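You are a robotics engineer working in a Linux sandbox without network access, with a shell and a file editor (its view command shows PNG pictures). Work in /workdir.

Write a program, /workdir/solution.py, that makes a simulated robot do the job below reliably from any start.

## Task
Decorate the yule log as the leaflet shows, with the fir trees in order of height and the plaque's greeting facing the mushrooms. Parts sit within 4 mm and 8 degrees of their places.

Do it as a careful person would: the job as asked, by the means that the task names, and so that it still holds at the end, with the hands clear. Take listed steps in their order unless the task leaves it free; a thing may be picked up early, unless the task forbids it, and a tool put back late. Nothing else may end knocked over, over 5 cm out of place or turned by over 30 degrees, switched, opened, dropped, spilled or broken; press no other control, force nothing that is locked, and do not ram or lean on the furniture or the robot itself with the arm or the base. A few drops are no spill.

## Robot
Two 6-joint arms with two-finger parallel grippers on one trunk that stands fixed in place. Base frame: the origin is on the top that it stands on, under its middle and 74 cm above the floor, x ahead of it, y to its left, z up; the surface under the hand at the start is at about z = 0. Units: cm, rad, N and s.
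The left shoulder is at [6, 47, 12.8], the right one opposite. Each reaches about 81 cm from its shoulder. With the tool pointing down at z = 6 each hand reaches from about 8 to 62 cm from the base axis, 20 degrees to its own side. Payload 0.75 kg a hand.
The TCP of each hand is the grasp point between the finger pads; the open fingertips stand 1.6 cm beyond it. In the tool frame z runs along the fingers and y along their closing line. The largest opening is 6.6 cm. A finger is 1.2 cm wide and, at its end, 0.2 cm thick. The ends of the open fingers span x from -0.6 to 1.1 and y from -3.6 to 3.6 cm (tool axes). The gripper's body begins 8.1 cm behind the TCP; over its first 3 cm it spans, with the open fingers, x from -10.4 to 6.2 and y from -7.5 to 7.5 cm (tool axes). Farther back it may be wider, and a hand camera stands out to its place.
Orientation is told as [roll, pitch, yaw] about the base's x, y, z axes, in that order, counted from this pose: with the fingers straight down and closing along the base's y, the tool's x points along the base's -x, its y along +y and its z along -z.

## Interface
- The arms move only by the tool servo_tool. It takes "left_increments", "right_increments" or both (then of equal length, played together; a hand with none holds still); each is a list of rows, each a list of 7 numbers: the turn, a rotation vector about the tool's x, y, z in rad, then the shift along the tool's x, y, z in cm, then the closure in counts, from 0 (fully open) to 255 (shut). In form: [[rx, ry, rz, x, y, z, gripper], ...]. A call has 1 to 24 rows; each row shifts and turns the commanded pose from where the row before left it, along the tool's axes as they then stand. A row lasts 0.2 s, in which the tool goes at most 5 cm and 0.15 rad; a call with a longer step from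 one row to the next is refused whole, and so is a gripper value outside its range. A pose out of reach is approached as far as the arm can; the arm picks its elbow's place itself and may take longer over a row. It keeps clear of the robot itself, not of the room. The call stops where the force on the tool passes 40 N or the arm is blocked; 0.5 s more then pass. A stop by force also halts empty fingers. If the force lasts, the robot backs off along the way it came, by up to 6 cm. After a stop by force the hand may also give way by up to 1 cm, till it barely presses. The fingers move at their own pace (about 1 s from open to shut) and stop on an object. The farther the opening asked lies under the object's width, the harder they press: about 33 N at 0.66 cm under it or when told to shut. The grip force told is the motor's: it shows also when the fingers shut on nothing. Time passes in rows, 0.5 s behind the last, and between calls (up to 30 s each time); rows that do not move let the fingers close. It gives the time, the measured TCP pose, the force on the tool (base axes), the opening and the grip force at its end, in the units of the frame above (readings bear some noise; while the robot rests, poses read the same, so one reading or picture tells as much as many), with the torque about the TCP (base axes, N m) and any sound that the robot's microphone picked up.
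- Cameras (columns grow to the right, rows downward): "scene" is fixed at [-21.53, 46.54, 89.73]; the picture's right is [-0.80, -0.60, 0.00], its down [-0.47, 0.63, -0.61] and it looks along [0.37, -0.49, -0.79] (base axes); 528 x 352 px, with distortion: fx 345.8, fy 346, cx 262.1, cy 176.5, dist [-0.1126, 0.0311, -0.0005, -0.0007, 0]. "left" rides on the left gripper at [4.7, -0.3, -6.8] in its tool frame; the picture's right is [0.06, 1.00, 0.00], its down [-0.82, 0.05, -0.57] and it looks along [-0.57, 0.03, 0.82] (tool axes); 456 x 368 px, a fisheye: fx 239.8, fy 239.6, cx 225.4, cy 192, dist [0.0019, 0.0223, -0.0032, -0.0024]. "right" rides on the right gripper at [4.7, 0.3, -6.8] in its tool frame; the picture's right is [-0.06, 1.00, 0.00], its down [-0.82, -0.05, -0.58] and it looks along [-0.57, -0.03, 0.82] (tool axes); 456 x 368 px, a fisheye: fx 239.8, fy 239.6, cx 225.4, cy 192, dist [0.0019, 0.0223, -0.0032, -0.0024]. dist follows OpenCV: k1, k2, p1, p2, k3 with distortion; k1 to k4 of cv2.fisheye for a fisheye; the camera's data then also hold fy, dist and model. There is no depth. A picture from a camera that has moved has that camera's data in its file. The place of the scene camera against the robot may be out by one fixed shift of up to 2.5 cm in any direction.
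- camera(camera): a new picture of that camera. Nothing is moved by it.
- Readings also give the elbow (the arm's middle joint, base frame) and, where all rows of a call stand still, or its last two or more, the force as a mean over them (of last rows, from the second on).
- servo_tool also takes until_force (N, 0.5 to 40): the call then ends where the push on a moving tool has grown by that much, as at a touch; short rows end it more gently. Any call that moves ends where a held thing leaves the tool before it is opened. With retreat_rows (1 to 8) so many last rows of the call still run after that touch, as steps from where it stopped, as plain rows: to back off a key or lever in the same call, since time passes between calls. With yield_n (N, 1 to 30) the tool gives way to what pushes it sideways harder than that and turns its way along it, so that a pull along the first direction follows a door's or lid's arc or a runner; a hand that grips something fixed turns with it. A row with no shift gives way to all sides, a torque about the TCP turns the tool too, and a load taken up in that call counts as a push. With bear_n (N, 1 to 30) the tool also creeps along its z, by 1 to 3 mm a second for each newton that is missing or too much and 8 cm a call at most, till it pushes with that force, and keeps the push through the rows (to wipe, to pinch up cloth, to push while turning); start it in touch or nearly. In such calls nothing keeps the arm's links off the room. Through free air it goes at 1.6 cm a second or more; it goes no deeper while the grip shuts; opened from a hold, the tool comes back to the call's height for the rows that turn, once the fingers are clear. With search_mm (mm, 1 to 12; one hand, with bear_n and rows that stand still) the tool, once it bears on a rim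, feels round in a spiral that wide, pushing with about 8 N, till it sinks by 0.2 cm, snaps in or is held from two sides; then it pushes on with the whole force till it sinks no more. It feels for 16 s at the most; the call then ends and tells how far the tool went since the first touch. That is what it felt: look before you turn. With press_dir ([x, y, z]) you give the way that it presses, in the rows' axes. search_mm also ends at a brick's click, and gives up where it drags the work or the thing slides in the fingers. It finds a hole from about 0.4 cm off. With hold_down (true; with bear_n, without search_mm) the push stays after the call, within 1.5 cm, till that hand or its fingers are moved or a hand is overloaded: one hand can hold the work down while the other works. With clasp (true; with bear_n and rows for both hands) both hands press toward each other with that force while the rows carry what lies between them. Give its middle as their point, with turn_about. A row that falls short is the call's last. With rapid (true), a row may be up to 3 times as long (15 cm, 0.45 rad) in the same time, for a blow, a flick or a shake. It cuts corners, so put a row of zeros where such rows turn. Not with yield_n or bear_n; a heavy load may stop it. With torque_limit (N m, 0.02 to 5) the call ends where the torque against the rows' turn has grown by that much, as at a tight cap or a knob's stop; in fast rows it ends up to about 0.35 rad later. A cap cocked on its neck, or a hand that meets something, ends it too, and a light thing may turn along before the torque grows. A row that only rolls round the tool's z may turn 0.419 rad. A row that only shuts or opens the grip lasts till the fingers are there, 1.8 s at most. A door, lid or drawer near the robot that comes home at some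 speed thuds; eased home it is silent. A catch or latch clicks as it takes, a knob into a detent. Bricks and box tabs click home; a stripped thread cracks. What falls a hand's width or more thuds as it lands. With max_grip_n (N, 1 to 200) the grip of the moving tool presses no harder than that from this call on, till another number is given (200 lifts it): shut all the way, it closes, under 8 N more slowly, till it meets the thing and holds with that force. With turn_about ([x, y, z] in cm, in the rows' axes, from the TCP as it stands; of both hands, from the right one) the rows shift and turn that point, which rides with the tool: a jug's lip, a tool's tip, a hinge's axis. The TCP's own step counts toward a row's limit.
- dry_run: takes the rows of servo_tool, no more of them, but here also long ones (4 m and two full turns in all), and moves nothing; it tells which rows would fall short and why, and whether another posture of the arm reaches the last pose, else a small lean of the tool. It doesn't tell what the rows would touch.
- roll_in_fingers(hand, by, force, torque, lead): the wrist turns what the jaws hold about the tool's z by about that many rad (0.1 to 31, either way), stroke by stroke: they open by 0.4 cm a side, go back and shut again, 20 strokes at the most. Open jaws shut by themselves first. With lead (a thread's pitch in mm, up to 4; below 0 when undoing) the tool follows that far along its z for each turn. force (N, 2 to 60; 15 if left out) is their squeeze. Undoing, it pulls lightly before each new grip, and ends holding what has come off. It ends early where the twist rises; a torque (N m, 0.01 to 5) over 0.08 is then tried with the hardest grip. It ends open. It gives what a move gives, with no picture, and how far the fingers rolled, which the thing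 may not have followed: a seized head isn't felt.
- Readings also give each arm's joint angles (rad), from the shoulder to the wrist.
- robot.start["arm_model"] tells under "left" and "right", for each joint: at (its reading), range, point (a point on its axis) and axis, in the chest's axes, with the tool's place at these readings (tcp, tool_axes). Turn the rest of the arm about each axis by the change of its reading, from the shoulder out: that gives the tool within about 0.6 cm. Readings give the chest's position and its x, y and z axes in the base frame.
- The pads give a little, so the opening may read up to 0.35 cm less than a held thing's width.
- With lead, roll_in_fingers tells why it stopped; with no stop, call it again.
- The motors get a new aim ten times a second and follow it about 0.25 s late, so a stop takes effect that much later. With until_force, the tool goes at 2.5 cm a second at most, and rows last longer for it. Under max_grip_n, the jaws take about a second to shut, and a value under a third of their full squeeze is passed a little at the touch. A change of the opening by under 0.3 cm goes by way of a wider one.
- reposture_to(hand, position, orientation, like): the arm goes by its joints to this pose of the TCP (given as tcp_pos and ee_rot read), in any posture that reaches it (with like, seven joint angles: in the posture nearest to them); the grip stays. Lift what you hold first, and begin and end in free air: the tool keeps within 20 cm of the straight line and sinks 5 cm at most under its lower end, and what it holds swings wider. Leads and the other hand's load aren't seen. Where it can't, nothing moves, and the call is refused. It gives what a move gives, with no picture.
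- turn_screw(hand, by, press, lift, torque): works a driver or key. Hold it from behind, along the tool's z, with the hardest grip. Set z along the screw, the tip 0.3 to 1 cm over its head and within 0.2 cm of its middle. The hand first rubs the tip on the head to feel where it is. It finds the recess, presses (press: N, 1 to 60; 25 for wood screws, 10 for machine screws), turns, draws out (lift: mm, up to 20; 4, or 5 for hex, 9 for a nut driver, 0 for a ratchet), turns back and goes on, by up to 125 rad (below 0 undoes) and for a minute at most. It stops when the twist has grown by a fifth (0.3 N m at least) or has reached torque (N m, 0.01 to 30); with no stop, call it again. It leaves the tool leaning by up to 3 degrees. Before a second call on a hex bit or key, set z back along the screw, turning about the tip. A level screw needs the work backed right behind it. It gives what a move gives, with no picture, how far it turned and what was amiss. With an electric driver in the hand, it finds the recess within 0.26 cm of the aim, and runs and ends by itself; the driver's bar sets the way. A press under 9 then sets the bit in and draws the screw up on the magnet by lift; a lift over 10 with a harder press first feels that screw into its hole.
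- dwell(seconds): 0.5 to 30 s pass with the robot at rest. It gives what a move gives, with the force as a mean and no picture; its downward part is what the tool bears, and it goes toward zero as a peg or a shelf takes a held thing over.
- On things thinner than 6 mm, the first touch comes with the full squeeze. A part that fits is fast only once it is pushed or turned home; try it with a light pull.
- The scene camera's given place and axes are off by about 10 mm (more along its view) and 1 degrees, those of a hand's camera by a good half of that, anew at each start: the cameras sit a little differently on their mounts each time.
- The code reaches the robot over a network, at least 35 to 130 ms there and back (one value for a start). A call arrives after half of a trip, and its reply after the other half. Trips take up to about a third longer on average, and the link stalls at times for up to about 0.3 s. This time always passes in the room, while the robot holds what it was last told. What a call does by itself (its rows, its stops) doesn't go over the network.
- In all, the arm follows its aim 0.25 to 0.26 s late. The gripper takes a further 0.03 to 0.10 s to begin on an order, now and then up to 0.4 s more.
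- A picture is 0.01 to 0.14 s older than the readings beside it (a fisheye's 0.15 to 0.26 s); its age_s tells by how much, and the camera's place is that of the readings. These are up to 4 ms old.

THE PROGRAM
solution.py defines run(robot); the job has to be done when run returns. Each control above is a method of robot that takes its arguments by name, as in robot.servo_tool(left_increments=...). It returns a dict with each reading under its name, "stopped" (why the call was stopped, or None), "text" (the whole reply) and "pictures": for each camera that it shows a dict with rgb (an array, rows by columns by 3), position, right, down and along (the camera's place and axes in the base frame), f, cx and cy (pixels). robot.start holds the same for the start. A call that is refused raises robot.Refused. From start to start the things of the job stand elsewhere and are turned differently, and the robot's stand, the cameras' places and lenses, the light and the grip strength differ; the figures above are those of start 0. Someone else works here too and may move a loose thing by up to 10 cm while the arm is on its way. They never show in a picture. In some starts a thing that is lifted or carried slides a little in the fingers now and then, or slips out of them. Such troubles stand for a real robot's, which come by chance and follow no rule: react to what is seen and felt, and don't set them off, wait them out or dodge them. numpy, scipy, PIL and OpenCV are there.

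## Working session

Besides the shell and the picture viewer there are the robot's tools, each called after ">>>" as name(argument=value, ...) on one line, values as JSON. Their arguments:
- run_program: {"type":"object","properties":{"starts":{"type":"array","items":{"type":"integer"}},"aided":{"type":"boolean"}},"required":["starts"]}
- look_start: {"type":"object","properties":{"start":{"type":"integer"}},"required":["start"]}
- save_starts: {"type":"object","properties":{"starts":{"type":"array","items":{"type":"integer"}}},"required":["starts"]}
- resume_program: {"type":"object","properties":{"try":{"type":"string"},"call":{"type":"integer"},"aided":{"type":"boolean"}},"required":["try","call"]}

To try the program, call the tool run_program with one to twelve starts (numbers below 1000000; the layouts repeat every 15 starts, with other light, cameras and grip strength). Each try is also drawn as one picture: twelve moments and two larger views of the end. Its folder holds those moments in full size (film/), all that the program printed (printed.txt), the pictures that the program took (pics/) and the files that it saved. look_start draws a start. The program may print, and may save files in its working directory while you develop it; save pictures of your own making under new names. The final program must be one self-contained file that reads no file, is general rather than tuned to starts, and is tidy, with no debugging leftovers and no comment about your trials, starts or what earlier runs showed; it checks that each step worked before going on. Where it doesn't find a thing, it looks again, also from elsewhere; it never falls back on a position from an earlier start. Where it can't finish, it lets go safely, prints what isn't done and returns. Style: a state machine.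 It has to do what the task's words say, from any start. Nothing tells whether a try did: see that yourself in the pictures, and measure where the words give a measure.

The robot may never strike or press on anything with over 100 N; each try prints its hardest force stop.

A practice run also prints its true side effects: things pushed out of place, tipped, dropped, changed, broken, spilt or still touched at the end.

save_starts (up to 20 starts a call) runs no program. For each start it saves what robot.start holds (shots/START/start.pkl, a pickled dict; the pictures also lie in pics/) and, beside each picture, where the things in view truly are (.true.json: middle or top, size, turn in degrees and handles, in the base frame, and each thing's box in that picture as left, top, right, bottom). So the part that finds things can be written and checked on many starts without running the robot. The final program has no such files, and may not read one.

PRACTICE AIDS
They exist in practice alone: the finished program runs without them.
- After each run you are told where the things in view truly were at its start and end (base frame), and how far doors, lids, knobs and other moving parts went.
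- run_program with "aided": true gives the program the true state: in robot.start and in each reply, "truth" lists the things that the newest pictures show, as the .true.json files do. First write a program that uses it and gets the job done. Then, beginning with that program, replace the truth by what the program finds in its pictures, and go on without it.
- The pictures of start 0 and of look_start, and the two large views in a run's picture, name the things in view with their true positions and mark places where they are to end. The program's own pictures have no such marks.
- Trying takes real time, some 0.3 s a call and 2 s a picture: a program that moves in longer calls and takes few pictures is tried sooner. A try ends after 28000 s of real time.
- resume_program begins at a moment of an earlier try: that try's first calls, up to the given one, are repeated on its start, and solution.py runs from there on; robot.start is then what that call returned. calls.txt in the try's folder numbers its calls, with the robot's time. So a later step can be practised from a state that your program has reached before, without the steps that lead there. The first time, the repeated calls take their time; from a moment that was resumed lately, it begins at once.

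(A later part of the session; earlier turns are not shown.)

```bash
cd /workdir; cat src/40_planning.py
```

```text
# ---------------------------------------------------------------- keeping clear

MAST = Shape("mast", [lathe([(r, 0), (r, top)], sides=12) for r, top in ((5.0, 4.5), (3.7, 13), (2.1, 70))])
ARM_BASE = Shape("arm base", [lathe([(r, 0), (r, top)], sides=16) for r, top in ((11.0, 2), (7.0, 17))])
WALL = Shape("wall", [box((43.8, 50), 70, (0, 70))])
LINK = Shape("link", [lathe([(3.2, -2), (3.2, 32)], sides=8)])
PALM_SKIN, LINK_SKIN = PALM.skin(1.4), LINK.skin(3.0)
FINGER_SKIN = FINGERS[1].skin(0.8)
# The robot refuses to bring these points of a hand nearer than the last number to the axis of its own base.
GUARDED = np.array([(x, y, z, 11.8) for x in (-2.2, 2.2) for y in np.linspace(-7.6, 7.6, 7) for z in (-9.5, -7)]
                   + [(x, y, z, 11.9) for x in (-3, 0, 3) for y in (-3, 0, 3) for z in (-20, -16, -12, -9)]
                   + [(x, side * (FULL_GAP / 2 + y), z, 10.6) for piece in FINGER_PIECES for x, y, z in piece
                      for side in (-1, 1)])
TRAVEL_ROOM, LEAST_ROOM, AMPLE_ROOM = 1.8, 0.3, 1.4


def link_pose(a, b):
    axis = np.cross(UP, b - a)
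    return pose(a, unit(axis) * np.arctan2(np.linalg.norm(axis), (b - a)[2]))


def body_of(chain, q, gap):
    """An arm as things that the other arm keeps clear of."""
    tool, _, joints = chain.frames(q + chain.errors(q))
    return [*fingers_of(tool, gap), Thing(PALM, tool), Thing(LINK, link_pose(joints[2], joints[4]))]


class Planner:
    """Postures and routes for one arm, with a given opening and load, among obstacles."""

    def __init__(self, chain, obstacles, gap, load=None):
        self.chain, self.obstacles = chain, obstacles
        fingers = FINGER_SKIN + (0, gap / 2, 0)
        cargo = np.zeros((0, 3)) if load is None else apply(load.pose, load.shape.skin(0.8))
        self.points = np.vstack([cargo, fingers, fingers * (1, -1, 1), PALM_SKIN])
        self.allowance = np.r_[np.interp(self.points[:, 2], (-16, -7, 0, 1.6), (2.0, 1.3, 0.45, 0.25)),
                               np.full(len(LINK_SKIN), 2.5)]

    def room(self, q, allowance):
        """For the robot's own rule, the table and each obstacle: its distance from the arm, in allowances."""
        tool, _, joints = self.chain.frames(q + self.chain.errors(q))
        points = np.vstack([apply(tool, self.points), apply(link_pose(joints[2], joints[4]), LINK_SKIN)])
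        allowance = np.broadcast_to(allowance, len(points))
        guarded = apply(self.chain.read_pose(q), GUARDED[:, :3]) - self.chain.points[1]
        guarded[:, 2] = np.maximum(guarded[:, 2], 0)
        out = [LEAST_ROOM + (np.linalg.norm(guarded, axis=1) - GUARDED[:, 3]).min(), (points[:, 2] / allowance).min()]
        for thing in self.obstacles:
            away = points - apply(thing.pose, thing.shape.centre)
            near = np.einsum("ij,ij->i", away, away) < (thing.shape.extent + 3.5) ** 2
            out.append((thing.distance(points[near]) / allowance[near]).min() if near.any() else AMPLE_ROOM)
        return np.minimum(out, AMPLE_ROOM)

    def stance(self, tool, *more):
        """What it costs to work at a pose and go on from there to more; infinite if it can't be done."""
        q = self.chain.posture(tool)
        if q is None:
            return np.inf
        rooms, strain = [], 0.0
        for T in (tool, *more):
            q = self.chain.solve_true(T, q)
            if q is None or not self.chain.allows(q, 0.12) or q[2] < 0.45:
                return np.inf
            rooms.append(self.room(q, self.allowance))
            if rooms[-1].min() < LEAST_ROOM:
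                return np.inf
            strain = max(strain, 2 * max(0.9 - q[2], 0) ** 2 + max(0.7 - q[4], 0) + 0.02 * q[5] ** 2 + 0.1 * q[3] ** 2)
        return strain + np.square(AMPLE_ROOM - np.min(rooms, axis=0)).sum()

    def waypoints(self, start, end):
        ends = [self.chain.true_pose(q) for q in (start, end)]
        shifts = [rise * UP for rise in (2.5, 5, 8, 12, 17)] + [(x, y, 2.5) for x, y in ((-5, 0), (-3, 5), (-3, -5), (4, 0))]
        found = [self.chain.solve_true(shifted(T, shift), q) for T, q in zip(ends, (start, end)) for shift in shifts]
        side = np.sign(self.chain.points[0, 1])
        for T in (*ends, self.chain.true_pose((start + end) / 2)):
            for place in itertools.product((13, 19), (6 * side, 16 * side, 26 * side), (17, 24)):
                found.append(self.chain.posture(shifted(T, place - T[:3, 3])))
        return [q for q in found if q is not None and self.chain.allows(q)]

    def route(self, start, end, step):
        """Joint readings, about step apart at the hand, of a short way that keeps clear; None if there is none."""
        nodes = np.array([start, end, *self.waypoints(start, end)])
        places = np.array([self.chain.true_pose(q)[:3, 3] for q in nodes])
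        lengths = np.maximum(np.linalg.norm(places[:, None] - places, axis=2), 14 * np.abs(nodes[:, None] - nodes).max(axis=2))
        costs = lengths + 4 + 0.1 * (places[:, 2:] + places[:, 2])
        tight = np.array([self.room(q, TRAVEL_ROOM) for q in (start, end)])

        def between(a, b, spacing):
            return np.linspace(nodes[a], nodes[b], int(lengths[a, b] / spacing) + 2)[1:]

        def is_clear(q):
            off = np.linalg.norm(places[:2] - self.chain.true_pose(q)[:3, 3], axis=1, keepdims=True)
            return np.all(self.room(q, TRAVEL_ROOM) >= np.minimum((tight - 0.15 + 0.06 * off).min(axis=0), 1.0))

        checked = set()
        while True:
            total, before = dijkstra(costs, indices=0, return_predecessors=True)
            if np.isinf(total[1]):
                return None
            legs, node = [], 1
            while node:
                legs.insert(0, (before[node], node))
                node = before[node]
            for a, b in legs:
                if (a, b) not in checked and not all(is_clear(q) for q in between(a, b, 1.5)):
                    costs[a, b] = costs[b, a] = np.inf
                    break
                checked.add((a, b))
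            else:
                return [q for a, b in legs for q in (*between(a, b, step), nodes[b])]


# ---------------------------------------------------------------- grips and seats

CONTACT = np.array([0.32, 0.0, 1.15])
ROUND, TWO_WAYS, ONE_WAY = np.radians(np.arange(0, 360, 15)), (0.0, np.pi), (0.0,)
HOLE_DEPTH, SLOT_DEPTH, SOCKET_DEPTH = 2.38, 1.2, 0.8
LEAD = 0.95


def grip(point, tilt, heading=0):
    """The tool's pose in a part's frame, with the pads closing on that point."""
    return tool_pose(point, heading, tilt) @ pose(-CONTACT)


def grips(point, tilts, heading=0, cost=0.0, best=25):
    """Grips with their costs; best is the tilt at which the camera has the best view of the held part."""
    return [(cost + ((tilt - best) / 35) ** 2, grip(point, tilt, heading)) for tilt in tilts]


def round_grips(above, tilts, best=25):
    """Grips on a round part that keep the fingertips above that height."""
    return [option for tilt, angle in zip(tilts, np.radians(tilts))
            for option in grips((0, 0, above + 0.47 * np.cos(angle) + 0.5 * abs(np.sin(angle))), [tilt], best=best)]


class Kind:
    """How a shape is handled: its grips, the turns that change nothing, its width between the pads,
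    how deep it goes into its seat and, if it is flat, half its length."""

    def __init__(self, grips, turns, width, depth, half=0.0):
        self.grips, self.width, self.depth, self.half = grips, width, depth, half
        self.turns = [flat_pose(0, 0, turn) for turn in turns]
        self.open_gap, self.loose_gap = min(width + 2.2, FULL_GAP), width + 1.0

    def entering(self, grip, inward=0.3, lean=1.0):
        """How the part stands against its seat as it enters: a flat one leads with the corner that the camera sees."""
        if not self.half:
            return np.eye(4)
        near = np.sign(apply(grip, (4.5, 0, -7))[0])
        corner = np.array([near * self.half, 0, 0])
        return pose(corner - (near * inward, 0, 0), (0, near * lean * LEAD / self.half / 2, 0)) @ pose(-corner)


TILTS = (-15, -5, 5, 15, 25, 35)
KINDS = {PLATE: Kind(grips((-2.9, 0, 7.15), range(5, 56, 10)) + grips((2.9, 0, 7.15), (-25, -15), cost=1.0),
                     TWO_WAYS, 0.6, 1.24, 4.0),
         PLAQUE: Kind(grips((-0.6, 0, 2.6), TILTS) + grips((0.6, 0, 2.6), TILTS, 180), ONE_WAY, 0.5, SLOT_DEPTH, 3.05),
         STEM: Kind(round_grips(0.8, TILTS), ROUND, 2.08, RING_TOP - BOARD_TOP),
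         CAP: Kind(round_grips(0.15, TILTS), ROUND, 3.4, SOCKET_DEPTH),
         **{tree: Kind(round_grips(2.62, (5, 15, 25, 33, 40), best=45), ROUND, 2 * tree.radius, HOLE_DEPTH)
            for tree in TREES}}


class Seat:
    """The place of one part, in the log's frame, and the side from which the part comes down to it."""

    def __init__(self, name, shape, local, aside=(0, 0, 0)):
        self.name, self.shape, self.local, self.aside = name, shape, local, np.array(aside, float)
        self.part, self.tries = None, 0


def leaflet_steps():
    """The seats, grouped by the leaflet's steps and in their order."""
    sides = ("left", "middle", "right")
    return [[Seat(f"{name} end plate", PLATE, flat_pose(LOG_X, side * GROOVE_Y, 0, BOARD_TOP), (0, 0.9 * side, 0))
             for name, side in (("left", 1), ("right", -1))],
            *([Seat(f"{name} fir tree", tree, flat_pose(LOG_X, y, 0, LOG_TOP - HOLE_DEPTH))]
              for name, tree, y in zip(("tall", "medium", "small"), TREES, HOLES_Y)),
            [Seat("plaque", PLAQUE, flat_pose(LOG_X, SLOT_Y, -np.pi / 2, LOG_TOP - SLOT_DEPTH))],
            [Seat(f"{name} stem", STEM, flat_pose(*at, 0, BOARD_TOP)) for name, at in zip(sides, RINGS)],
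            [Seat(f"{name} cap", CAP, flat_pose(*at, 0, BOARD_TOP + STEM.height - SOCKET_DEPTH))
             for name, at in zip(sides, RINGS)]]
```

```bash
cd /workdir; cat src/45_hands.py src/50_bench.py
```

```text
# ---------------------------------------------------------------- hands

JUST_GRIPPED = (0.15, 0.06, 0.15, 0.01, 0.012, 0.01)
HELD_FAST = (0.02, 0.03, 0.02, 0.005, 0.002, 0.005)
MAY_HAVE_SLID = (0.3, 0.04, 0.3, 0.008, 0.08, 0.008)


def camera_pose(data):
    axes = np.transpose([data["right"], data["down"], data["along"]])
    return pose(data["position"], Rotation.from_matrix(axes).as_rotvec())


class Hand(Arm):
    """An arm with its camera and the part that it holds."""

    def __init__(self, robot, name):
        super().__init__(robot, name)
        self.eye = Eye(name, self.chain)
        self.side = np.sign(self.chain.points[0, 1])
        self.load = None
        self.tool_from_camera = inverse(camera_pose(robot.start["pictures"][name])) @ self.chain.read_pose(self.q)

    def look(self):
        data = self.robot.camera(camera=self.name)["pictures"][self.name]
        q = self.chain.solve(camera_pose(data) @ self.tool_from_camera, self.q)
        self.q = self.q if q is None else q
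        return Picture(data, self.eye, self.q, self.gap)

    def viewpoint(self, x, y, z, heading, tilt):
        """A pose given for the left hand, mirrored for the right one."""
        return tool_pose((x, y * self.side, z), heading * self.side, tilt)

    def sweep(self, view):
        """Goes straight to a viewpoint high above everything, and looks."""
        goal = self.viewpoint(*view)
        if self.pose[0, 3] > 24:
            self.go(shifted(self.pose, (-7, 0, 4)))
        path = self.line(goal, self.chain.posture(goal))
        if path:
            self.follow(path)
        return self.look()

    def carried(self):
        return Thing(self.load.shape, self.pose @ self.load.pose)

    def putting(self, target, height=0.0):
        """The tool's pose that has the held part that high over the target."""
        return shifted(target, height * UP) @ inverse(self.load.pose)

    def poise(self, target, height):
        """Brings the held part exactly over the target, coming down to that height as it does."""
        for _ in range(6):
            miss = self.carried().pose[:3, 3] - target[:3, 3]
            if np.hypot(*miss[:2]) < 0.05 and miss[2] < height + 0.13:
                return
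            self.go(self.putting(target, max(height, miss[2] - 0.25)))

    def lower(self, target, end):
        """Lowers the held part in small steps to that height over the target, and tells how far above it it stays."""
        start = self.carried().pose[2, 3] - target[2, 3]
        for height in np.linspace(start, end, int((start - end) / 0.4) + 2)[1:]:
            self.go(self.putting(target, height), step=0.25, free=False)
            reached = self.carried().pose[2, 3] - target[2, 3]
            if reached > height + 0.45:
                break
        return reached - end

    def see_load(self, picture, others, spread=HELD_FAST):
        """Finds anew how the held part lies between the fingers."""
        fit = fit_either(picture, self.carried(), others, picture.tool @ pose(CONTACT), spread, MAY_HAVE_SLID)
        if not self.holds():
            raise Trouble(f"the {self.load.shape.kind} has left the fingers")
        if fit.holds(10, 0.45):
            self.load.pose = inverse(picture.tool) @ fit.pose

    def holds(self):
        return self.gap > 0.45 * KINDS[self.load.shape].width

    def grasp(self, part, others):
        held = inverse(self.pose) @ part.pose
        self.set_gap(0)
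        if abs(self.gap - KINDS[part.shape].width + 0.13) > 0.3:
            raise Trouble(f"the {part.shape.kind} is not between the fingers")
        self.load = Thing(part.shape, shifted(held, (0, -apply(held, (0, 0, part.shape.height / 2))[1], 0)))
        self.see_load(self.look(), others, JUST_GRIPPED)

    def let_go(self, gap):
        """Stops pressing, then opens the fingers."""
        self.follow([self.q], free=False)
        self.load = None
        self.set_gap(gap)


# ---------------------------------------------------------------- the bench

REST = (18, 34, 26, -60, -5)
HOVER, LOOK_HEIGHT = 1.6, 4.5
DRAWN_BACK = pose((0, 0, -LOOK_HEIGHT))
HOLDERS = {RACK: ([PLATE, PLATE, PLAQUE], RACK_PITCH, RACK_FLOOR), BLOCK: (TREES, BLOCK_PITCH, 0.6)}


class Move:
    """One grip on a part: the hand, the grip in the part's frame, and the part's poses before and after."""

    def __init__(self, cost, hand, grip, source, target):
        self.cost, self.hand, self.grip, self.source, self.target = cost, hand, grip, source, target


class Bench:
    """What is known to stand where, and how the hands get about among it."""

    def __init__(self, robot):
        self.hands = [Hand(robot, "left"), Hand(robot, "right")]
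        self.fixtures = [Thing(MAST), Thing(WALL),
                         *(Thing(ARM_BASE, flat_pose(*hand.chain.points[0, :2])) for hand in self.hands)]
        self.steps = leaflet_steps()
        self.seats = [seat for step in self.steps for seat in step]
        self.log, self.leaflet = None, None
        self.holders, self.loose = [], []
        self.shunned = []

    def things(self, *without):
        placed = [seat.part for seat in self.seats if seat.part]
        return [thing for thing in (*self.fixtures, self.log, self.leaflet, *self.holders, *self.loose, *placed)
                if thing is not None and thing not in without]

    def other(self, hand):
        return self.hands[hand is self.hands[0]]

    def lacking(self, shape):
        """How many parts of a shape are still needed and not known to be anywhere."""
        return (sum(seat.shape is shape and not seat.part for seat in self.seats)
                - sum(part.shape is shape for part in self.loose))

    # ------------------------------------------------------------ keeping track

    def shift_log(self, to):
        self.log.pose = to
        for seat in self.seats:
            if seat.part:
                seat.part.pose = to @ seat.local

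    def see_log(self, picture, point, others=()):
        """The log's pose as this picture shows it around a point on it, or None; that is what counts for this hand."""
        others = [*self.things(self.log), *others]
        near = self.log.pose
        for reach in (0, 1.5, 11):
            if reach:
                near = slid([picture], self.log, reach, 0.25 + reach / 25, np.radians(np.arange(-3, 4) * (1 + reach / 2)), others)[0]
            fit = Fit(picture, Thing(LOG, near), (0.4, 0.4, 0.25, 0.006, 0.006, 0.02), (10, 6, 4, 3, 2, 2),
                      others, pivot=near @ pose(point))
            if fit.holds(30, 0.55):
                self.shift_log(upright(fit.pose))
                return fit.pose
        return None

    def take_stock(self, pictures, shapes):
        """Brings the holders, and the parts of these shapes that stand in them or on the table, up to date."""
        for shape, (contents, pitch, floor) in HOLDERS.items():
            if set(contents) & set(shapes):
                old = [holder for holder in self.holders if holder.shape is shape]
                held = [part for part in self.loose if part.shape in contents and any(
                    holder.distance(part.pose[:3, 3]) < 0.5 for holder in old)]
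                holder = find_holder(pictures, shape, self.things(*old, *held))
                if holder:
                    self.loose = [part for part in self.loose if part not in held]
                    self.holders = [holder, *(other for other in self.holders if other not in old)]
                    wanted = [kind for kind in set(contents) for _ in range(self.lacking(kind))]
                    self.loose += find_in_holder(pictures, holder, wanted, pitch, floor, self.things(holder))
        for shape in {STEM, CAP} & set(shapes):
            old = [part for part in self.loose if part.shape is shape]
            found = find_standing(pictures, shape, self.things(*old))
            self.loose = found + [part for part in self.loose if part not in old or (
                all(np.linalg.norm(part.middle - new.middle) > 2 * shape.radius for new in found)
                and sum(picture.sees(part.middle[None], self.things(part))[0] for picture in pictures) < 2)]

    # ------------------------------------------------------------ moving about

    def travel(self, hand, goal):
        other = self.other(hand)
        obstacles = self.things() + body_of(other.chain, other.q, other.gap) + ([other.carried()] if other.load else [])
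        end = hand.chain.posture(goal)
        path = None if end is None else Planner(hand.chain, obstacles, hand.gap, hand.load).route(
            hand.q, end, 2.5 if hand.load else 3.5)
        if path is None:
            raise Trouble(f"the {hand.name} arm finds no clear way")
        hand.follow(path)

    def rest(self, hand):
        if np.linalg.norm(hand.pose[:3, 3] - hand.viewpoint(*REST)[:3, 3]) > 3:
            self.travel(hand, hand.viewpoint(*REST))

    def look_at(self, point, headings, tilt, distance):
        """Pictures of a point, one along about each heading (degrees) for which an empty hand finds a place."""
        pictures = []
        for heading in headings:
            options = []
            for hand in (hand for hand in self.hands if not hand.load):
                planner = Planner(hand.chain, self.things(), FULL_GAP)
                for turn, lean, back in itertools.product((0, -25, 25), (0, -15, -30), (0, 4)):
                    view = grip(point, tilt + lean, heading + turn) @ pose((0, 0, -distance - back))
                    cost = planner.stance(view, shifted(view, -UP), shifted(view, 2 * UP))
                    options.append((cost + abs(turn) / 60 - lean / 30 + back / 10 - hand.side * point[1] / 8, hand, view))
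            for cost, hand, view in sorted(options, key=lambda option: option[0])[:3]:
                if cost < np.inf:
                    with contextlib.suppress(Trouble):
                        self.rest(self.other(hand))
                        self.travel(hand, view)
                        hand.set_gap(FULL_GAP)
                        pictures.append(hand.look())
                        break
        return pictures

    # ------------------------------------------------------------ planning

    def stances(self, hand, shape, at, obstacles, seat=None):
        """For each grip: the least cost of picking a part up at a pose, or of putting it into the seat there,
        and the turned pose that gives that cost."""
        kind = KINDS[shape]
        planner = Planner(hand.chain, obstacles, kind.loose_gap if seat else kind.open_gap)

        def cost(turned, grip):
            more = [shifted(turned @ grip, LOOK_HEIGHT * UP)]
            if seat and kind.half:
                entering = turned @ kind.entering(grip) @ grip
                more += [shifted(entering, (kind.depth - 0.6) * UP), shifted(entering, seat.aside + (kind.depth + HOVER) * UP)]
            tried = sum(who is hand and np.abs(inverse(tool) @ turned @ grip - np.eye(4)).max(axis=0) @ (1, 1, 1, 0.1) < 0.5
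                        for who, tool in self.shunned)
            return planner.stance(turned @ grip, *more) + 3 * tried

        return [min(((cost(at @ turn, grip), at @ turn) for turn in kind.turns), key=lambda pair: pair[0])
                for _, grip in kind.grips]

    def meeting(self, shape, giver, taker, given, taken, obstacles):
        """The cheapest pose in the air at which one hand can take the part from the other."""
        gap, best = KINDS[shape].open_gap, (np.inf, None)
        giving = Planner(giver.chain, obstacles, gap)
        for x, y, yaw in itertools.product((15, 19), (-5, 5), np.radians(np.arange(0, 360, 30))):
            at = flat_pose(x, y, yaw, 11.0)
            cost = giving.stance(at @ given, at @ given @ DRAWN_BACK)
            if cost < best[0]:
                body = body_of(giver.chain, giver.chain.posture(at @ given), gap)
                cost += Planner(taker.chain, obstacles + body, gap).stance(at @ taken, at @ taken @ DRAWN_BACK)
                best = min(best, (cost, at), key=lambda pair: pair[0])
        return best

    def handover(self, shape, picks, places, obstacles):
        kind, options = KINDS[shape], []
        skin = np.vstack([PALM_SKIN, *(apply(finger.pose, finger.shape.skin(0.8)) for finger in fingers_of(np.eye(4), 1.5))])
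        for giver in self.hands:
            taker = self.other(giver)
            for (i, (_, given)), (j, (cost, taken)), turn in itertools.product(enumerate(kind.grips), enumerate(kind.grips), kind.turns):
                cost += picks[giver][i][0] + places[taker][j][0] + 0.2 * kind.grips[i][0]
                if cost < np.inf:
                    points = apply(turn @ taken, skin)
                    apart = min(thing.distance(points).min() for thing in (Thing(PALM, given), *fingers_of(given, 1.5)))
                    if apart > 1.0:
                        options.append((cost + max(2.5 - apart, 0), giver, taker, i, j, turn))
        for cost, giver, taker, i, j, turn in sorted(options, key=lambda option: option[0])[:8]:
            given, taken = kind.grips[i][1], turn @ kind.grips[j][1]
            extra, at = self.meeting(shape, giver, taker, given, taken, obstacles)
            if at is not None:
                return [Move(cost, giver, given, picks[giver][i][1], at),
                        Move(extra + 5, taker, taken, at, places[taker][j][1] @ inverse(turn))]
        return None

    def plan(self, parts, seats):
        """The seat to fill next, the part for it, and the moves that bring it there."""
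        shape = seats[0].shape
        kind = KINDS[shape]
        picks = {part: {hand: self.stances(hand, shape, part.pose, self.things(part)) for hand in self.hands}
                 for part in parts}
        places = {seat: {hand: self.stances(hand, shape, self.log.pose @ seat.local, self.things(*parts), seat)
                         for hand in self.hands} for seat in seats}
        ways = {}
        for part, seat in itertools.product(parts, seats):
            move = min((Move(cost + pick[0] + place[0], hand, grip, pick[1], place[1]) for hand in self.hands
                        for (cost, grip), pick, place in zip(kind.grips, picks[part][hand], places[seat][hand])),
                       key=lambda move: move.cost)
            ways[part, seat] = [move] if move.cost < np.inf else self.handover(shape, picks[part], places[seat], self.things(part))

        def cost_of(pair):
            return sum(move.cost for move in ways[pair]) if ways[pair] else 100

        count = min(len(parts), len(seats))
        pairs = min((list(zip(some, chosen)) for some in itertools.permutations(parts, count)
                     for chosen in itertools.combinations(seats, count)), key=lambda pairs: sum(map(cost_of, pairs)))
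        part, seat = max(pairs, key=lambda pair: cost_of(pair) if ways[pair] else -1)
        return seat, part, ways[part, seat]
```

```bash
cd /workdir; cat src/60_job.py
```

```text
# ---------------------------------------------------------------- the job

WIDE_VIEWS = [(18, 36, 28, -70, -10), (14, 22, 28, -90, -10), (17, 14, 25, 0, 5), (12, 28, 24, 0, -5)]
LOG_VIEWS = [(18, 8, 24, -90, -5), (19, -2, 24, -170, -5), (15, 4, 22, -10, 0), (18, 4, 19, -70, 22)]
SURVEY_SHIFTS = [(0, 0, 0, 0, 0), (2, 2, 1, 20, 0), (-1, 4, 2, 10, 5)]
SEARCH_PLACES = [(x, y, 2.0) for x in (6, 20, 33) for y in (-36, -20, 0, 20, 36)]
NUDGES = [(0, 0, 0), (0, 0, 0), (0.1, 0, 0), (-0.1, 0, 0), (0, 0.08, 0), (0, -0.08, 0), (0.2, 0, 0), (-0.2, 0, 0)]
MOST_TROUBLES, MOST_INSPECTIONS = 7, 3


class Job(Bench):
    """The state machine. Each state is a method that returns the next one; trouble leads to recover."""

    def __init__(self, robot):
        super().__init__(robot)
        self.pictures, self.sightings = [], []
        self.surveys, self.inspections, self.troubles = 0, 0, 0
        self.seat, self.part, self.moves, self.origin = None, None, [], None
        self.nudges, self.last_seen = [], np.array(SEARCH_PLACES[0])
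        self.read_plaque = None

    def survey(self):
        """Looks over the bench from high up, calibrates cameras and arms on the log, and finds all things."""
        wide, close = (np.add(views, SURVEY_SHIFTS[self.surveys]) for views in (WIDE_VIEWS, LOG_VIEWS))
        self.surveys += 1
        for hand in self.hands:
            hand.sweep(wide[0])
        for hand in self.hands:
            pictures = [hand.sweep(view) for view in (*wide[:2], *close, *wide[2:])]
            self.pictures += pictures
            if not any(picture.eye is hand.eye for picture, _ in self.sightings):
                hand.eye.calibrate(pictures)
            self.sightings += sight_log(pictures[2:-2])
        if all(sum(picture.eye is hand.eye for picture, _ in self.sightings) >= 3 for hand in self.hands):
            self.log = Thing(LOG, calibrate(self.sightings))
            for picture in self.pictures:
                picture.refresh()
            self.leaflet = find_leaflet(self.pictures, self.log)
            self.take_stock(self.pictures, KINDS)
        if self.surveys < len(SURVEY_SHIFTS) and (not self.leaflet or any(self.lacking(shape) > 0 for shape in KINDS)):
            return self.survey
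        return self.choose if self.leaflet else self.finish

    def choose(self):
        """Picks the next seat of the leaflet's current step, a part for it and the grips."""
        seats = next((seats for step in self.steps if (seats := [seat for seat in step if not seat.part])), None)
        if seats is None:
            return self.inspect
        self.seat, self.part, self.moves = seats[0], None, []
        if self.lacking(self.seat.shape) > 0:
            return self.search
        parts = [part for part in self.loose if part.shape is self.seat.shape]
        if self.seat.shape is PLAQUE and self.read_plaque is not parts[0]:
            return self.read
        self.seat, self.part, self.moves = self.plan(parts, seats)
        if not self.moves:
            self.loose.remove(self.part)
            self.last_seen = self.part.middle
            raise Trouble(f"no grip brings the {self.seat.name} to its place")
        return self.fetch

    def search(self):
        """Looks for a missing part: first where it was last seen, then ever farther from there."""
        shape = self.seat.shape
        places = sorted(SEARCH_PLACES, key=lambda place: np.linalg.norm(place - self.last_seen))
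        for place in (self.last_seen, *places):
            pictures = self.look_at(np.r_[place[:2], 2.0], np.add((0, 120, 240), 40 * self.troubles), 10, 16)
            if pictures:
                self.take_stock(pictures, [shape])
            if self.lacking(shape) <= 0:
                return self.choose
        self.troubles += 3
        raise Trouble(f"a {shape.kind} is nowhere to be seen")

    def read(self):
        """Finds out which face of the plaque bears the greeting."""
        plaque = next(part for part in self.loose if part.shape is PLAQUE)
        headings = np.degrees(yaw_of(plaque.pose)) + np.array([90, -90]) + 25 * (self.troubles % 3 - 1) * bool(self.troubles)
        side = greeting_side(self.look_at(plaque.middle, headings, 35, 8), plaque, self.things(plaque))
        if side is None:
            self.loose.remove(plaque)
            self.last_seen = plaque.middle
            raise Trouble("the plaque's greeting cannot be made out")
        plaque.pose = plaque.pose @ flat_pose(0, 0, np.pi * (side > 0))
        self.read_plaque = plaque
        return self.choose

    def fetch(self):
        """Comes over the part, corrects by two pictures, grips it and lifts it clear."""
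        move, part = self.moves[0], self.part
        hand, kind = move.hand, KINDS[part.shape]
        part.pose, self.last_seen = move.source, part.middle
        self.rest(self.other(hand))
        self.travel(hand, shifted(part.pose @ move.grip, LOOK_HEIGHT * UP))
        hand.set_gap(kind.open_gap)
        self.loose.remove(part)
        for reach, height in ((1.25, 1.5), (0.0, 0.0)):
            fit = refit(hand.look(), part, self.things(), reach, (0.4, 0.4, 0.2, 0.004, 0.004, 0.02))
            if not fit.holds(10, 0.55):
                raise Trouble(f"the {part.shape.kind} is not where it was")
            part.pose = upright(fit.pose, fit.pose[2, 3])
            hand.settle(shifted(part.pose @ move.grip, height * UP))
        hand.grasp(part, self.things())
        self.origin = hand, part.pose
        hand.go(shifted(hand.pose, (kind.depth + 1.2) * UP), step=0.7)
        return self.hand_over if len(self.moves) > 1 else self.carry

    def hand_over(self):
        """Passes the part to the other hand, in the air."""
        giver, taker = (move.hand for move in self.moves)
        kind, taken = KINDS[self.part.shape], self.moves[1].grip
        self.travel(giver, giver.putting(self.moves[0].target))
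        giver.see_load(giver.look(), self.things())
        part = giver.carried()
        others = self.things() + body_of(giver.chain, giver.q, giver.gap)
        taker.set_gap(kind.open_gap)
        self.travel(taker, part.pose @ taken @ DRAWN_BACK)
        for back in (1.5, 0.0):
            fit = Fit(taker.look(), part, (0.25, 0.4, 0.25, 0.015, 0.012, 0.015), (14, 10, 6, 4, 3, 2), others)
            if not fit.holds(10, 0.5):
                raise Trouble("the part is not seen in the other hand")
            part.pose = fit.pose
            taker.settle(part.pose @ taken @ pose((0, 0, -back)))
        taker.grasp(part, others)
        giver.let_go(kind.open_gap)
        giver.go(giver.pose @ DRAWN_BACK, step=1.5)
        self.moves.pop(0)
        self.rest(giver)
        return self.carry

    def carry(self):
        """Brings the part to just above its seat."""
        move, seat = self.moves[0], self.seat
        hand, kind = move.hand, KINDS[seat.shape]
        seat.local = seat.local @ flat_pose(0, 0, yaw_of(move.target) - yaw_of(self.log.pose @ seat.local))
        entering = kind.entering(move.grip)
        for _ in range(3):
            aim = self.log.pose @ seat.local
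            self.travel(hand, hand.putting(self.log.pose @ shifted(seat.local, seat.aside) @ entering, kind.depth + HOVER))
            self.aim_at_seat(hand)
            if np.linalg.norm(move.target[:2, 3] - aim[:2, 3]) < 1.5:
                break
        hand.go(hand.putting(move.target @ entering, kind.depth + 1.0), step=0.6)
        self.nudges = list(NUDGES)
        return self.insert

    def aim_at_seat(self, hand):
        picture = hand.look()
        hand.see_load(picture, self.things())
        log = self.see_log(picture, self.seat.local[:3, 3], [hand.carried()])
        if log is None:
            raise Trouble("the log is not where it was")
        self.moves[0].target = log @ self.seat.local

    def insert(self):
        """Lowers the part into its seat; where it is held up, lifts it, looks and tries again."""
        move, seat = self.moves[0], self.seat
        hand, kind = move.hand, KINDS[seat.shape]
        entering = kind.entering(move.grip)
        hand.go(hand.putting(move.target @ entering, kind.depth + 0.6), step=0.4)
        self.aim_at_seat(hand)
        target = shifted(move.target, hand.pose[:3, :3] @ self.nudges.pop(0) * (1, 1, 0) - 0.05 * seat.aside)
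        hand.poise(target @ entering, kind.depth + 0.25)
        sunk = kind.depth - 0.6
        if not kind.half or hand.lower(target @ entering, sunk) < 0.33:
            if kind.half:
                for inward, lean in ((-0.1, 1.0), (-0.17, 0.4), (-0.2, 0.0)):
                    hand.go(hand.putting(target @ kind.entering(move.grip, inward, lean), sunk), step=0.2, free=False)
                target = target @ kind.entering(move.grip, -0.05, 0.0)
            if hand.lower(target, -0.3) < 0.58:
                return self.release
        if not self.nudges:
            raise Trouble(f"the {seat.name} does not go in")
        return self.insert

    def release(self):
        move, seat = self.moves[0], self.seat
        move.hand.let_go(KINDS[seat.shape].loose_gap)
        self.part.pose, seat.part = self.log.pose @ seat.local, self.part
        move.hand.go(shifted(move.hand.pose, LOOK_HEIGHT * UP), step=1.0)
        return self.verify

    def verify(self):
        """Sees that the part sits in its place; in doubt it looks from elsewhere."""
        if not self.sits(self.seat, [self.moves[0].hand.look()]):
            self.recheck(self.seat)
        self.troubles, self.shunned = 0, []
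        return self.choose

    def sits(self, seat, pictures):
        """Whether the picture that shows a placed part best has it in its place."""
        fits = []
        for picture in pictures:
            if (log := self.see_log(picture, seat.local[:3, 3])) is not None:
                part, others = Thing(seat.shape, log @ seat.local), self.things(seat.part)
                fit = fit_either(picture, part, others, part.pose, IN_PLACE, OUT_OF_PLACE)
                if fit.holds(10, 0.55):
                    fits.append((fit.matched, inverse(part.pose) @ fit.pose))
        if not fits:
            return False
        off, middle = max(fits, key=lambda pair: pair[0])[1], (0, 0, seat.shape.height / 2)
        return np.linalg.norm(apply(off, middle) - middle) < 0.33 and lean_of(off) < np.radians(6)

    def recheck(self, seat):
        if not self.sits(seat, self.look_at(seat.part.middle, (0, 70, -70), 25, 9)):
            self.last_seen, seat.part = seat.part.middle, None
            raise Trouble(f"the {seat.name} does not sit in its place")

    def inspect(self):
        """Looks the finished log over."""
        self.inspections += 1
        if self.inspections > MOST_INSPECTIONS:
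            return self.finish
        pictures = [picture for y in (7, -7) for picture in
                    self.look_at(apply(self.log.pose, (-1, y, 5)), [np.degrees(yaw_of(self.log.pose)) - 6 * y], 20, 15)]
        covered = [seat for seat in self.seats if seat.shape is STEM]
        for seat in self.seats:
            if seat not in covered and not self.sits(seat, pictures):
                self.recheck(seat)
        return self.finish

    def recover(self):
        """After trouble: frees the hands and draws them back, so that the step can begin anew."""
        self.troubles += 1
        if self.troubles > MOST_TROUBLES:
            return self.finish
        if self.moves:
            move = self.moves[0]
            self.shunned.append((move.hand, (move.target if move.hand.load else move.source) @ move.grip))
            self.moves = []
        self.free_hands()
        return self.choose if self.log else self.survey

    def free_hands(self):
        for hand in self.hands:
            if hand.load and not hand.holds():
                self.last_seen, hand.load = hand.carried().middle, None
        for hand in sorted(self.hands, key=lambda hand: bool(hand.load)):
            if hand.load:
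                self.set_down(hand)
            hand.let_go(min(hand.gap + 1.0, FULL_GAP))
            if self.other(hand).load and self.other(hand).carried().distance(hand.pose[:3, 3]) < LOOK_HEIGHT:
                hand.go(hand.pose @ DRAWN_BACK, step=1.5)
            elif hand.pose[2, 3] < 14:
                hand.go(shifted(hand.pose, LOOK_HEIGHT * UP), step=1.0)
            self.rest(hand)

    def set_down(self, hand):
        """Puts the held part back where it was taken from, or else on a free spot of the table."""
        part = hand.carried()
        depth = KINDS[part.shape].depth
        planner = Planner(hand.chain, self.things(), hand.gap + 1)
        spots = [flat_pose(x, y, yaw_of(part.pose)) for x in range(2, 34, 4) for y in range(-40, 41, 4)]
        spots = sorted((T for T in spots if free_of(T[:3, 3], self.things(), part.shape.radius + 2)),
                       key=lambda T: np.linalg.norm(T[:3, 3] - part.middle))
        for spot in ([self.origin[1]] if self.origin[0] is hand else []) + spots:
            if planner.stance(hand.putting(spot), hand.putting(spot, LOOK_HEIGHT)) < np.inf:
                if part.middle[2] < 14:
                    hand.go(shifted(hand.pose, (depth + 1) * UP), step=0.7)
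                self.travel(hand, hand.putting(spot, depth + HOVER))
                hand.poise(spot, depth + 0.3)
                hand.lower(spot, -0.2)
                self.loose.append(Thing(part.shape, spot))
                return

    def finish(self):
        """Leaves the hands empty and clear, and says what is not done."""
        for _ in range(2):
            with contextlib.suppress(Trouble):
                self.free_hands()
                break
        undone = [seat.name for seat in self.seats if not seat.part]
        print("Not done: " + ", ".join(undone) if undone else "The yule log is decorated.")
        return None


def run(robot):
    job = Job(robot)
    state = job.survey
    while state:
        try:
            state = state()
        except (Trouble, robot.Refused) as trouble:
            print(f"{state.__name__}: {trouble}")
            state = None if state == job.finish else job.recover
```

```bash
cd /workdir; cat src/28_colour.py src/30_vision.py
```

```text
# ---------------------------------------------------------------- colours

TABLE_GREY = 100.0


def ramp(values, low, high):
    return np.clip((values - low) / (high - low), 0, 1)


def colour_layer(rgb, colour):
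    """For each pixel of a balanced picture, from 0 to 1, how much it has that colour."""
    red, green, blue = np.log(rgb + 8).transpose(2, 0, 1)
    warm, yellow, light = red - green, green - blue, rgb.mean(axis=2) / TABLE_GREY
    if colour in ("gold", "not gold"):
        gold = ramp(yellow - warm + 0.3 * ramp(light, 1.4, 1.9), 0.1, 0.45) * ramp(yellow, 0.04, 0.1)
        return gold if colour == "gold" else 1 - gold * ramp(green, 2.7, 4.9)
    return {
        "any": lambda: 0 * light,
        "dark": lambda: ramp(rgb.max(axis=2) / TABLE_GREY, 0.8, 0.45),
        "white": lambda: ramp(rgb[..., 1] / TABLE_GREY, 0.4, 1.6),
        "peg": lambda: ramp(rgb[..., 1] / TABLE_GREY, 0.35, 0.8),
        "green": lambda: ramp(-warm, 0.08, 0.35),
        "red": lambda: ramp(warm - 0.5 * yellow, 0.15, 0.55) * ramp(rgb[..., 0] / TABLE_GREY, 0.2, 0.45),
        "pale": lambda: ramp(yellow, 0.03, 0.07) * ramp(yellow, 0.45, 0.3) * ramp(warm, 0.24, 0.16) * ramp(light, 0.5, 0.8),
        "cream": lambda: ramp(yellow, 0.04, 0.11) * ramp(yellow, 0.45, 0.3) * ramp(warm, 0.24, 0.16) * ramp(light, 0.4, 0.7),
        "ivory": lambda: ramp(yellow, 0.12, 0.2) * ramp(yellow, 0.5, 0.35) * ramp(warm, 0.26, 0.18) * ramp(light, 0.45, 0.75),
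        "brown": lambda: ramp(warm, 0.12, 0.26) * ramp(yellow - warm, 0.5, 0.3) * ramp(warm - yellow, 0.5, 0.3),
        "wood": lambda: ramp(warm, 0.1, 0.2) * ramp(warm, 0.45, 0.33) * ramp(yellow, 0.2, 0.32) * ramp(yellow, 0.7, 0.55),
    }[colour]()


# ---------------------------------------------------------------- seeing

class Picture:
    """A picture of a hand's camera, with the colours balanced so that the table is grey."""

    def __init__(self, data, eye, q, gap):
        self.eye, self.q, self.gap = eye, q, gap
        self.raw = data["rgb"].astype(np.float32)
        self.focal, self.centre = np.array([data["f"], data["fy"]]), np.array([data["cx"], data["cy"]])
        self.bend = np.r_[1.0, data["dist"]]
        self.size = np.array(self.raw.shape[1::-1])
        self.refresh()

    def refresh(self):
        """Takes up the camera's present calibration."""
        self.tool = self.eye.chain.true_pose(self.q)
        self.pose = self.tool @ self.eye.mount
        self.fingers = fingers_of(self.tool, self.gap)
        self.rgb = cv2.GaussianBlur(self.raw * self.eye.gain.astype(np.float32), (0, 0), 0.7)
        self.layers = {}

    def layer(self, colour):
        if colour not in self.layers:
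            self.layers[colour] = colour_layer(self.rgb, colour).astype(np.float32)
        return self.layers[colour]

    def project(self, points):
        local = apply(inverse(self.pose), points)
        off = np.hypot(local[..., 0], local[..., 1]) + 1e-9
        angle = np.minimum(np.arctan2(off, local[..., 2]), 1.5)
        scale = angle * np.polyval(self.bend[::-1], angle ** 2) / off
        return self.centre + self.focal * local[..., :2] * scale[..., None]

    def rays(self, pixels):
        flat = (np.asarray(pixels, float) - self.centre) / self.focal
        off = np.linalg.norm(flat, axis=-1, keepdims=True) + 1e-9
        angle = off
        for _ in range(6):
            angle = off / np.polyval(self.bend[::-1], angle ** 2)
        return np.concatenate([flat / off * np.sin(angle), np.cos(angle)], axis=-1) @ self.pose[:3, :3].T

    def on_level(self, pixels, height):
        rays = self.rays(pixels)
        return self.pose[:3, 3] + rays * ((height - self.pose[2, 3]) / np.minimum(rays[..., 2:], -1e-3))

    def shows(self, pixels, margin=4):
        inside = np.all((pixels > margin) & (pixels < self.size - 1 - margin), axis=-1)
        return inside & (np.linalg.norm(pixels - self.centre, axis=-1) < 250 - margin)

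    def first_met(self, pixels, things):
        """The distance, the thing's number and the colour of what each pixel's ray meets first."""
        rays = self.rays(pixels)
        depth, owner = np.full(len(rays), np.inf), np.full(len(rays), -1)
        colour = np.full(len(rays), None)
        for number, thing in enumerate(things):
            eye, local = apply(inverse(thing.pose), self.pose[:3, 3]), rays @ thing.pose[:3, :3]
            for solid in thing.shape.solids:
                met = solid.depth(eye, local)
                nearer = met < depth
                depth[nearer], owner[nearer], colour[nearer] = met[nearer], number, solid.colour
        return depth, owner, colour

    def sees(self, points, things=()):
        """Which points lie in the picture with nothing in front of them."""
        pixels = self.project(points)
        depth = self.first_met(pixels, [*self.fingers, *things])[0]
        return self.shows(pixels) & (depth > np.linalg.norm(points - self.pose[:3, 3], axis=1) - 0.2)


def sample(image, pixels):
    flat = pixels.reshape(-1, pixels.shape[-2], 2).astype(np.float32)
    values = cv2.remap(image, flat[..., 0], flat[..., 1], cv2.INTER_CUBIC, borderMode=cv2.BORDER_REPLICATE)
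    return values.reshape(pixels.shape[:-1] + image.shape[2:])


class Edges:
    """The points on a thing's outline and marks that a picture should show, in the thing's frame."""

    def __init__(self, picture, thing, others=(), spacing=4.0, hidden=True):
        self.picture = picture
        eye = apply(inverse(thing.pose), picture.pose[:3, 3])
        parts = [(*solid.outline(eye, spacing / picture.focal[0]), solid.colour)
                 for solid in thing.shape.solids if solid.colour]
        parts = [(*part[:3], np.full(len(part[0]), part[3], object), np.ones(len(part[0]), bool)) for part in parts]
        if thing.shape.marks:
            parts.append((*thing.shape.marks, np.zeros(len(thing.shape.marks[0]), bool)))
        points, tangents, outward, colours, outline = (np.concatenate(column) for column in zip(*parts))
        pixels = picture.project(apply(thing.pose, points))
        along = picture.project(apply(thing.pose, points + 0.01 * tangents)) - pixels
        normals = unit(along[:, ::-1] * (1, -1))
        away = picture.project(apply(thing.pose, points + 0.01 * unit(outward))) - pixels
        normals *= np.sign((normals * away).sum(axis=1, keepdims=True))
        keep = picture.shows(pixels)
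        if hidden and keep.any():
            k = np.flatnonzero(keep)
            things = [thing, *picture.fingers, *others]
            probes = np.concatenate([pixels[k] + by * normals[k] for by in (-1.5, 0.5, 3.0)])
            depth, owner, colour = (v.reshape(3, -1) for v in picture.first_met(probes, things))
            distance = np.linalg.norm(points[k] - eye, axis=1)
            inside = (owner[0] == 0) & (colour[0] == colours[k])
            clear = np.all((depth[1:] > distance - np.where(owner[1:] == 0, 0.9, 0.1)) & (colour[1:] != colours[k]), axis=0)
            clear &= (colours[k] != "not gold") | (colour[2] == "gold")
            open_mark = np.all((depth > distance - 1.2) & ((owner == 0) | (depth > distance)), axis=0)
            keep[k] = np.where(outline[k], inside & clear, open_mark)
        self.points, self.colours = points[keep], colours[keep]
        self.pixels, self.normals = pixels[keep], normals[keep]
        self.distances = np.linalg.norm(self.points - eye, axis=1)

    def across(self, pixels):
        """Each point's own layer at the given pixels (points along the last axis but one)."""
        values = np.zeros(pixels.shape[:-1])
        for colour in set(self.colours):
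            k = self.colours == colour
            values[..., k] = sample(self.picture.layer(colour), pixels[..., k, :])
        return values

    def measure(self, reach):
        """How many pixels outward, up to reach, each edge truly lies, and whether it was found."""
        if not len(self.points):
            return np.zeros(0), np.zeros(0, bool)
        steps = np.arange(-reach - 3, reach + 3.01, 0.5)
        pixels = self.pixels + steps[:, None, None] * self.normals
        rgb, share = sample(self.picture.rgb, pixels), self.across(pixels)
        slope = np.linalg.norm(rgb[2:] - rgb[:-2], axis=-1)[3:-3]
        fall = np.maximum(share[:-8] - share[8:], share[2:-6] - share[6:-2]) + (self.colours == "any")
        steps = steps[4:-4]
        before, here, after = slope[:-2], slope[1:-1], slope[2:]
        good = (here >= before) & (here >= after) & (here > 2.5) & (fall[1:-1] > 0.25)
        score = good * fall[1:-1] * np.sqrt(here) * np.exp(-0.5 * (steps[1:-1, None] / reach) ** 2)
        best = score.argmax(axis=0), np.arange(len(self.points))
        bend = np.minimum(before[best] - 2 * here[best] + after[best], -1e-6)
        return steps[1:-1][best[0]] + 0.25 * (before[best] - after[best]) / bend, score[best] > 0

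    def agreement(self, poses, slack):
        """For each pose of the thing, from -1 to 1, how well the colours change within slack of its edges."""
        if len(self.points) < 5:
            return np.zeros(len(poses))
        scores, by = [], np.maximum(2.0, 0.8 * slack * self.picture.focal[0] / self.distances)[:, None]
        for chunk in np.array_split(poses, 1 + len(poses) // 2000):
            pixels = self.picture.project(np.einsum("kij,nj->kni", chunk[:, :3, :3], self.points) + chunk[:, None, :3, 3])
            fall = self.across(pixels - by * self.normals) - self.across(pixels + by * self.normals)
            scores.append((fall * self.picture.shows(pixels)).mean(axis=1))
        return np.concatenate(scores)


class Fit:
    """A thing's pose drawn onto its edges in a picture.

    spread says how far the pose may be from the given one: shifts and turns along the axes of the
    pivot, a pose that is the thing's own if none is given.
    """

    def __init__(self, picture, thing, spread, reaches=(8, 5, 3, 2), others=(), pivot=None, hidden=True):
        self.pivot = thing.pose if pivot is None else pivot
        self.local = inverse(self.pivot) @ thing.pose
        stiffness = 1 / np.square(spread)
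        self.twist = np.zeros(6)
        for reach in reaches:
            edges = Edges(picture, Thing(thing.shape, self.moved(self.twist)), others, hidden=hidden)
            offsets, found = edges.measure(reach)
            points, normals = edges.points[found], edges.normals[found]
            seen = edges.pixels[found] + offsets[found, None] * normals

            def misses(twist):
                return ((picture.project(apply(self.moved(twist), points)) - seen) * normals).sum(axis=1)

            miss = misses(self.twist)
            J = np.array([(misses(self.twist + 1e-5 * axis) - miss) / 1e-5 for axis in np.eye(6)]).T
            step = np.zeros(6)
            for scale in np.maximum(reach / np.array([1.0, 2.0, 3.0, 4.0]), 0.5):
                weight = 1 / (1 + ((miss + J @ step) / scale) ** 2) / (2 * scale) ** 2
                self.information = J.T @ (J * weight[:, None])
                step = np.linalg.solve(self.information + np.diag(stiffness), -J.T @ (weight * miss) - stiffness * self.twist)
            self.twist = self.twist + step
        self.pose = self.moved(self.twist)
        self.from_camera = inverse(picture.pose) @ self.pose
        self.expected = len(edges.points)
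        self.matched = int((np.abs(miss + J @ step) < 1.3).sum())
        self.share = self.matched / max(self.expected, 1)

    def moved(self, twist):
        return self.pivot @ from_twist(twist) @ self.local

    def holds(self, count=12, share=0.55):
        return self.matched >= count and self.share >= share


def fit_either(picture, thing, others, pivot, narrow, wide):
    """A fit within the narrow spread, unless one within the wide spread is clearly better."""
    near = Fit(picture, thing, narrow, (6, 4, 3, 2), others, pivot)
    far = Fit(picture, thing, wide, (14, 10, 6, 4, 3, 2), others, pivot)
    return far if far.share > near.share + 0.07 else near


def slid(pictures, thing, reach, step, turns=(0.0,), others=()):
    """The pose, of those slid and turned on the table around the thing's, that suits the pictures best."""
    slides = np.arange(-reach, reach + 1e-6, step)
    best, best_pose = -1.0, thing.pose
    for turn in turns:
        turned = Thing(thing.shape, pose(thing.pose[:3, 3], (0, 0, turn)) @ shifted(thing.pose, -thing.pose[:3, 3]))
        poses = np.array([shifted(turned.pose, (x, y, 0)) for x in slides for y in slides])
        scores = sum(Edges(picture, turned, others, spacing=6.0).agreement(poses, step) for picture in pictures)
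        if scores.max() > best:
            best, best_pose = scores.max(), poses[scores.argmax()]
    return best_pose, best / len(pictures)


def blobs(picture, colour, height, level=0.5):
    """The patches of a colour, largest first, each as its points on the level of that height."""
    mask = cv2.morphologyEx((picture.layer(colour) > level).astype(np.uint8), cv2.MORPH_OPEN, np.ones((3, 3)))
    count, labels, stats, _ = cv2.connectedComponentsWithStats(mask)
    out = []
    for label in 1 + np.argsort(-stats[1:, cv2.CC_STAT_AREA]):
        if stats[label, cv2.CC_STAT_AREA] >= 20:
            out.append(picture.on_level(np.argwhere(labels == label)[:, ::-1], height))
    return out


class Eye:
    """A hand's camera: its place on the hand and its colour balance."""

    MOUNTS = {"left": [4.522, -0.289, -6.846, -0.4932, -0.4657, 1.4595],
              "right": [4.532, 0.29, -6.85, -0.4741, -0.503, 1.574]}

    def __init__(self, name, chain):
        self.name, self.chain = name, chain
        self.mount = from_twist(self.MOUNTS[name])
        self.gain = np.ones(3)

    def calibrate(self, pictures):
        self.balance(pictures)
        self.find_mount(pictures)
        for picture in pictures:
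            picture.refresh()

    def balance(self, pictures):
        """Takes the table, the commonest thing around the robot's foot, for grey."""
        floor = np.array([(x, y, 0) for x in range(0, 24) for y in range(-36, 37)], float)
        colours = np.vstack([sample(p.raw, p.project(floor[p.sees(floor)])[None])[0] for p in pictures
                             if p.sees(floor).any()])
        plain = colours[(np.ptp(colours, axis=1) < 0.25 * colours.max(axis=1)) & (colours.min(axis=1) > 45)]
        self.gain = TABLE_GREY / np.median(plain, axis=0)

    def find_mount(self, pictures):
        """Finds the camera's place on the hand from the open fingers' edges."""
        nominal = from_twist(self.MOUNTS[self.name])
        spread = np.array([0.4, 0.4, 0.5, 0.008, 0.008, 0.008])
        information, pull = np.diag(1 / spread ** 2), np.zeros(6)
        fits = []
        for picture in pictures:
            self.mount = nominal
            picture.refresh()
            fingers = Thing(finger_edges(FULL_GAP), picture.tool)
            fits.append(Fit(picture, fingers, spread, (40, 30, 20, 12, 8, 5, 3, 2, 2), pivot=picture.pose, hidden=False))
        for fit in fits:
            if fit.matched > 0.8 * max(other.matched for other in fits):
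                information += fit.information
                pull += (fit.information + np.diag(1 / spread ** 2)) @ fit.twist
        self.mount = nominal @ inverse(from_twist(np.linalg.solve(information, pull)))
```

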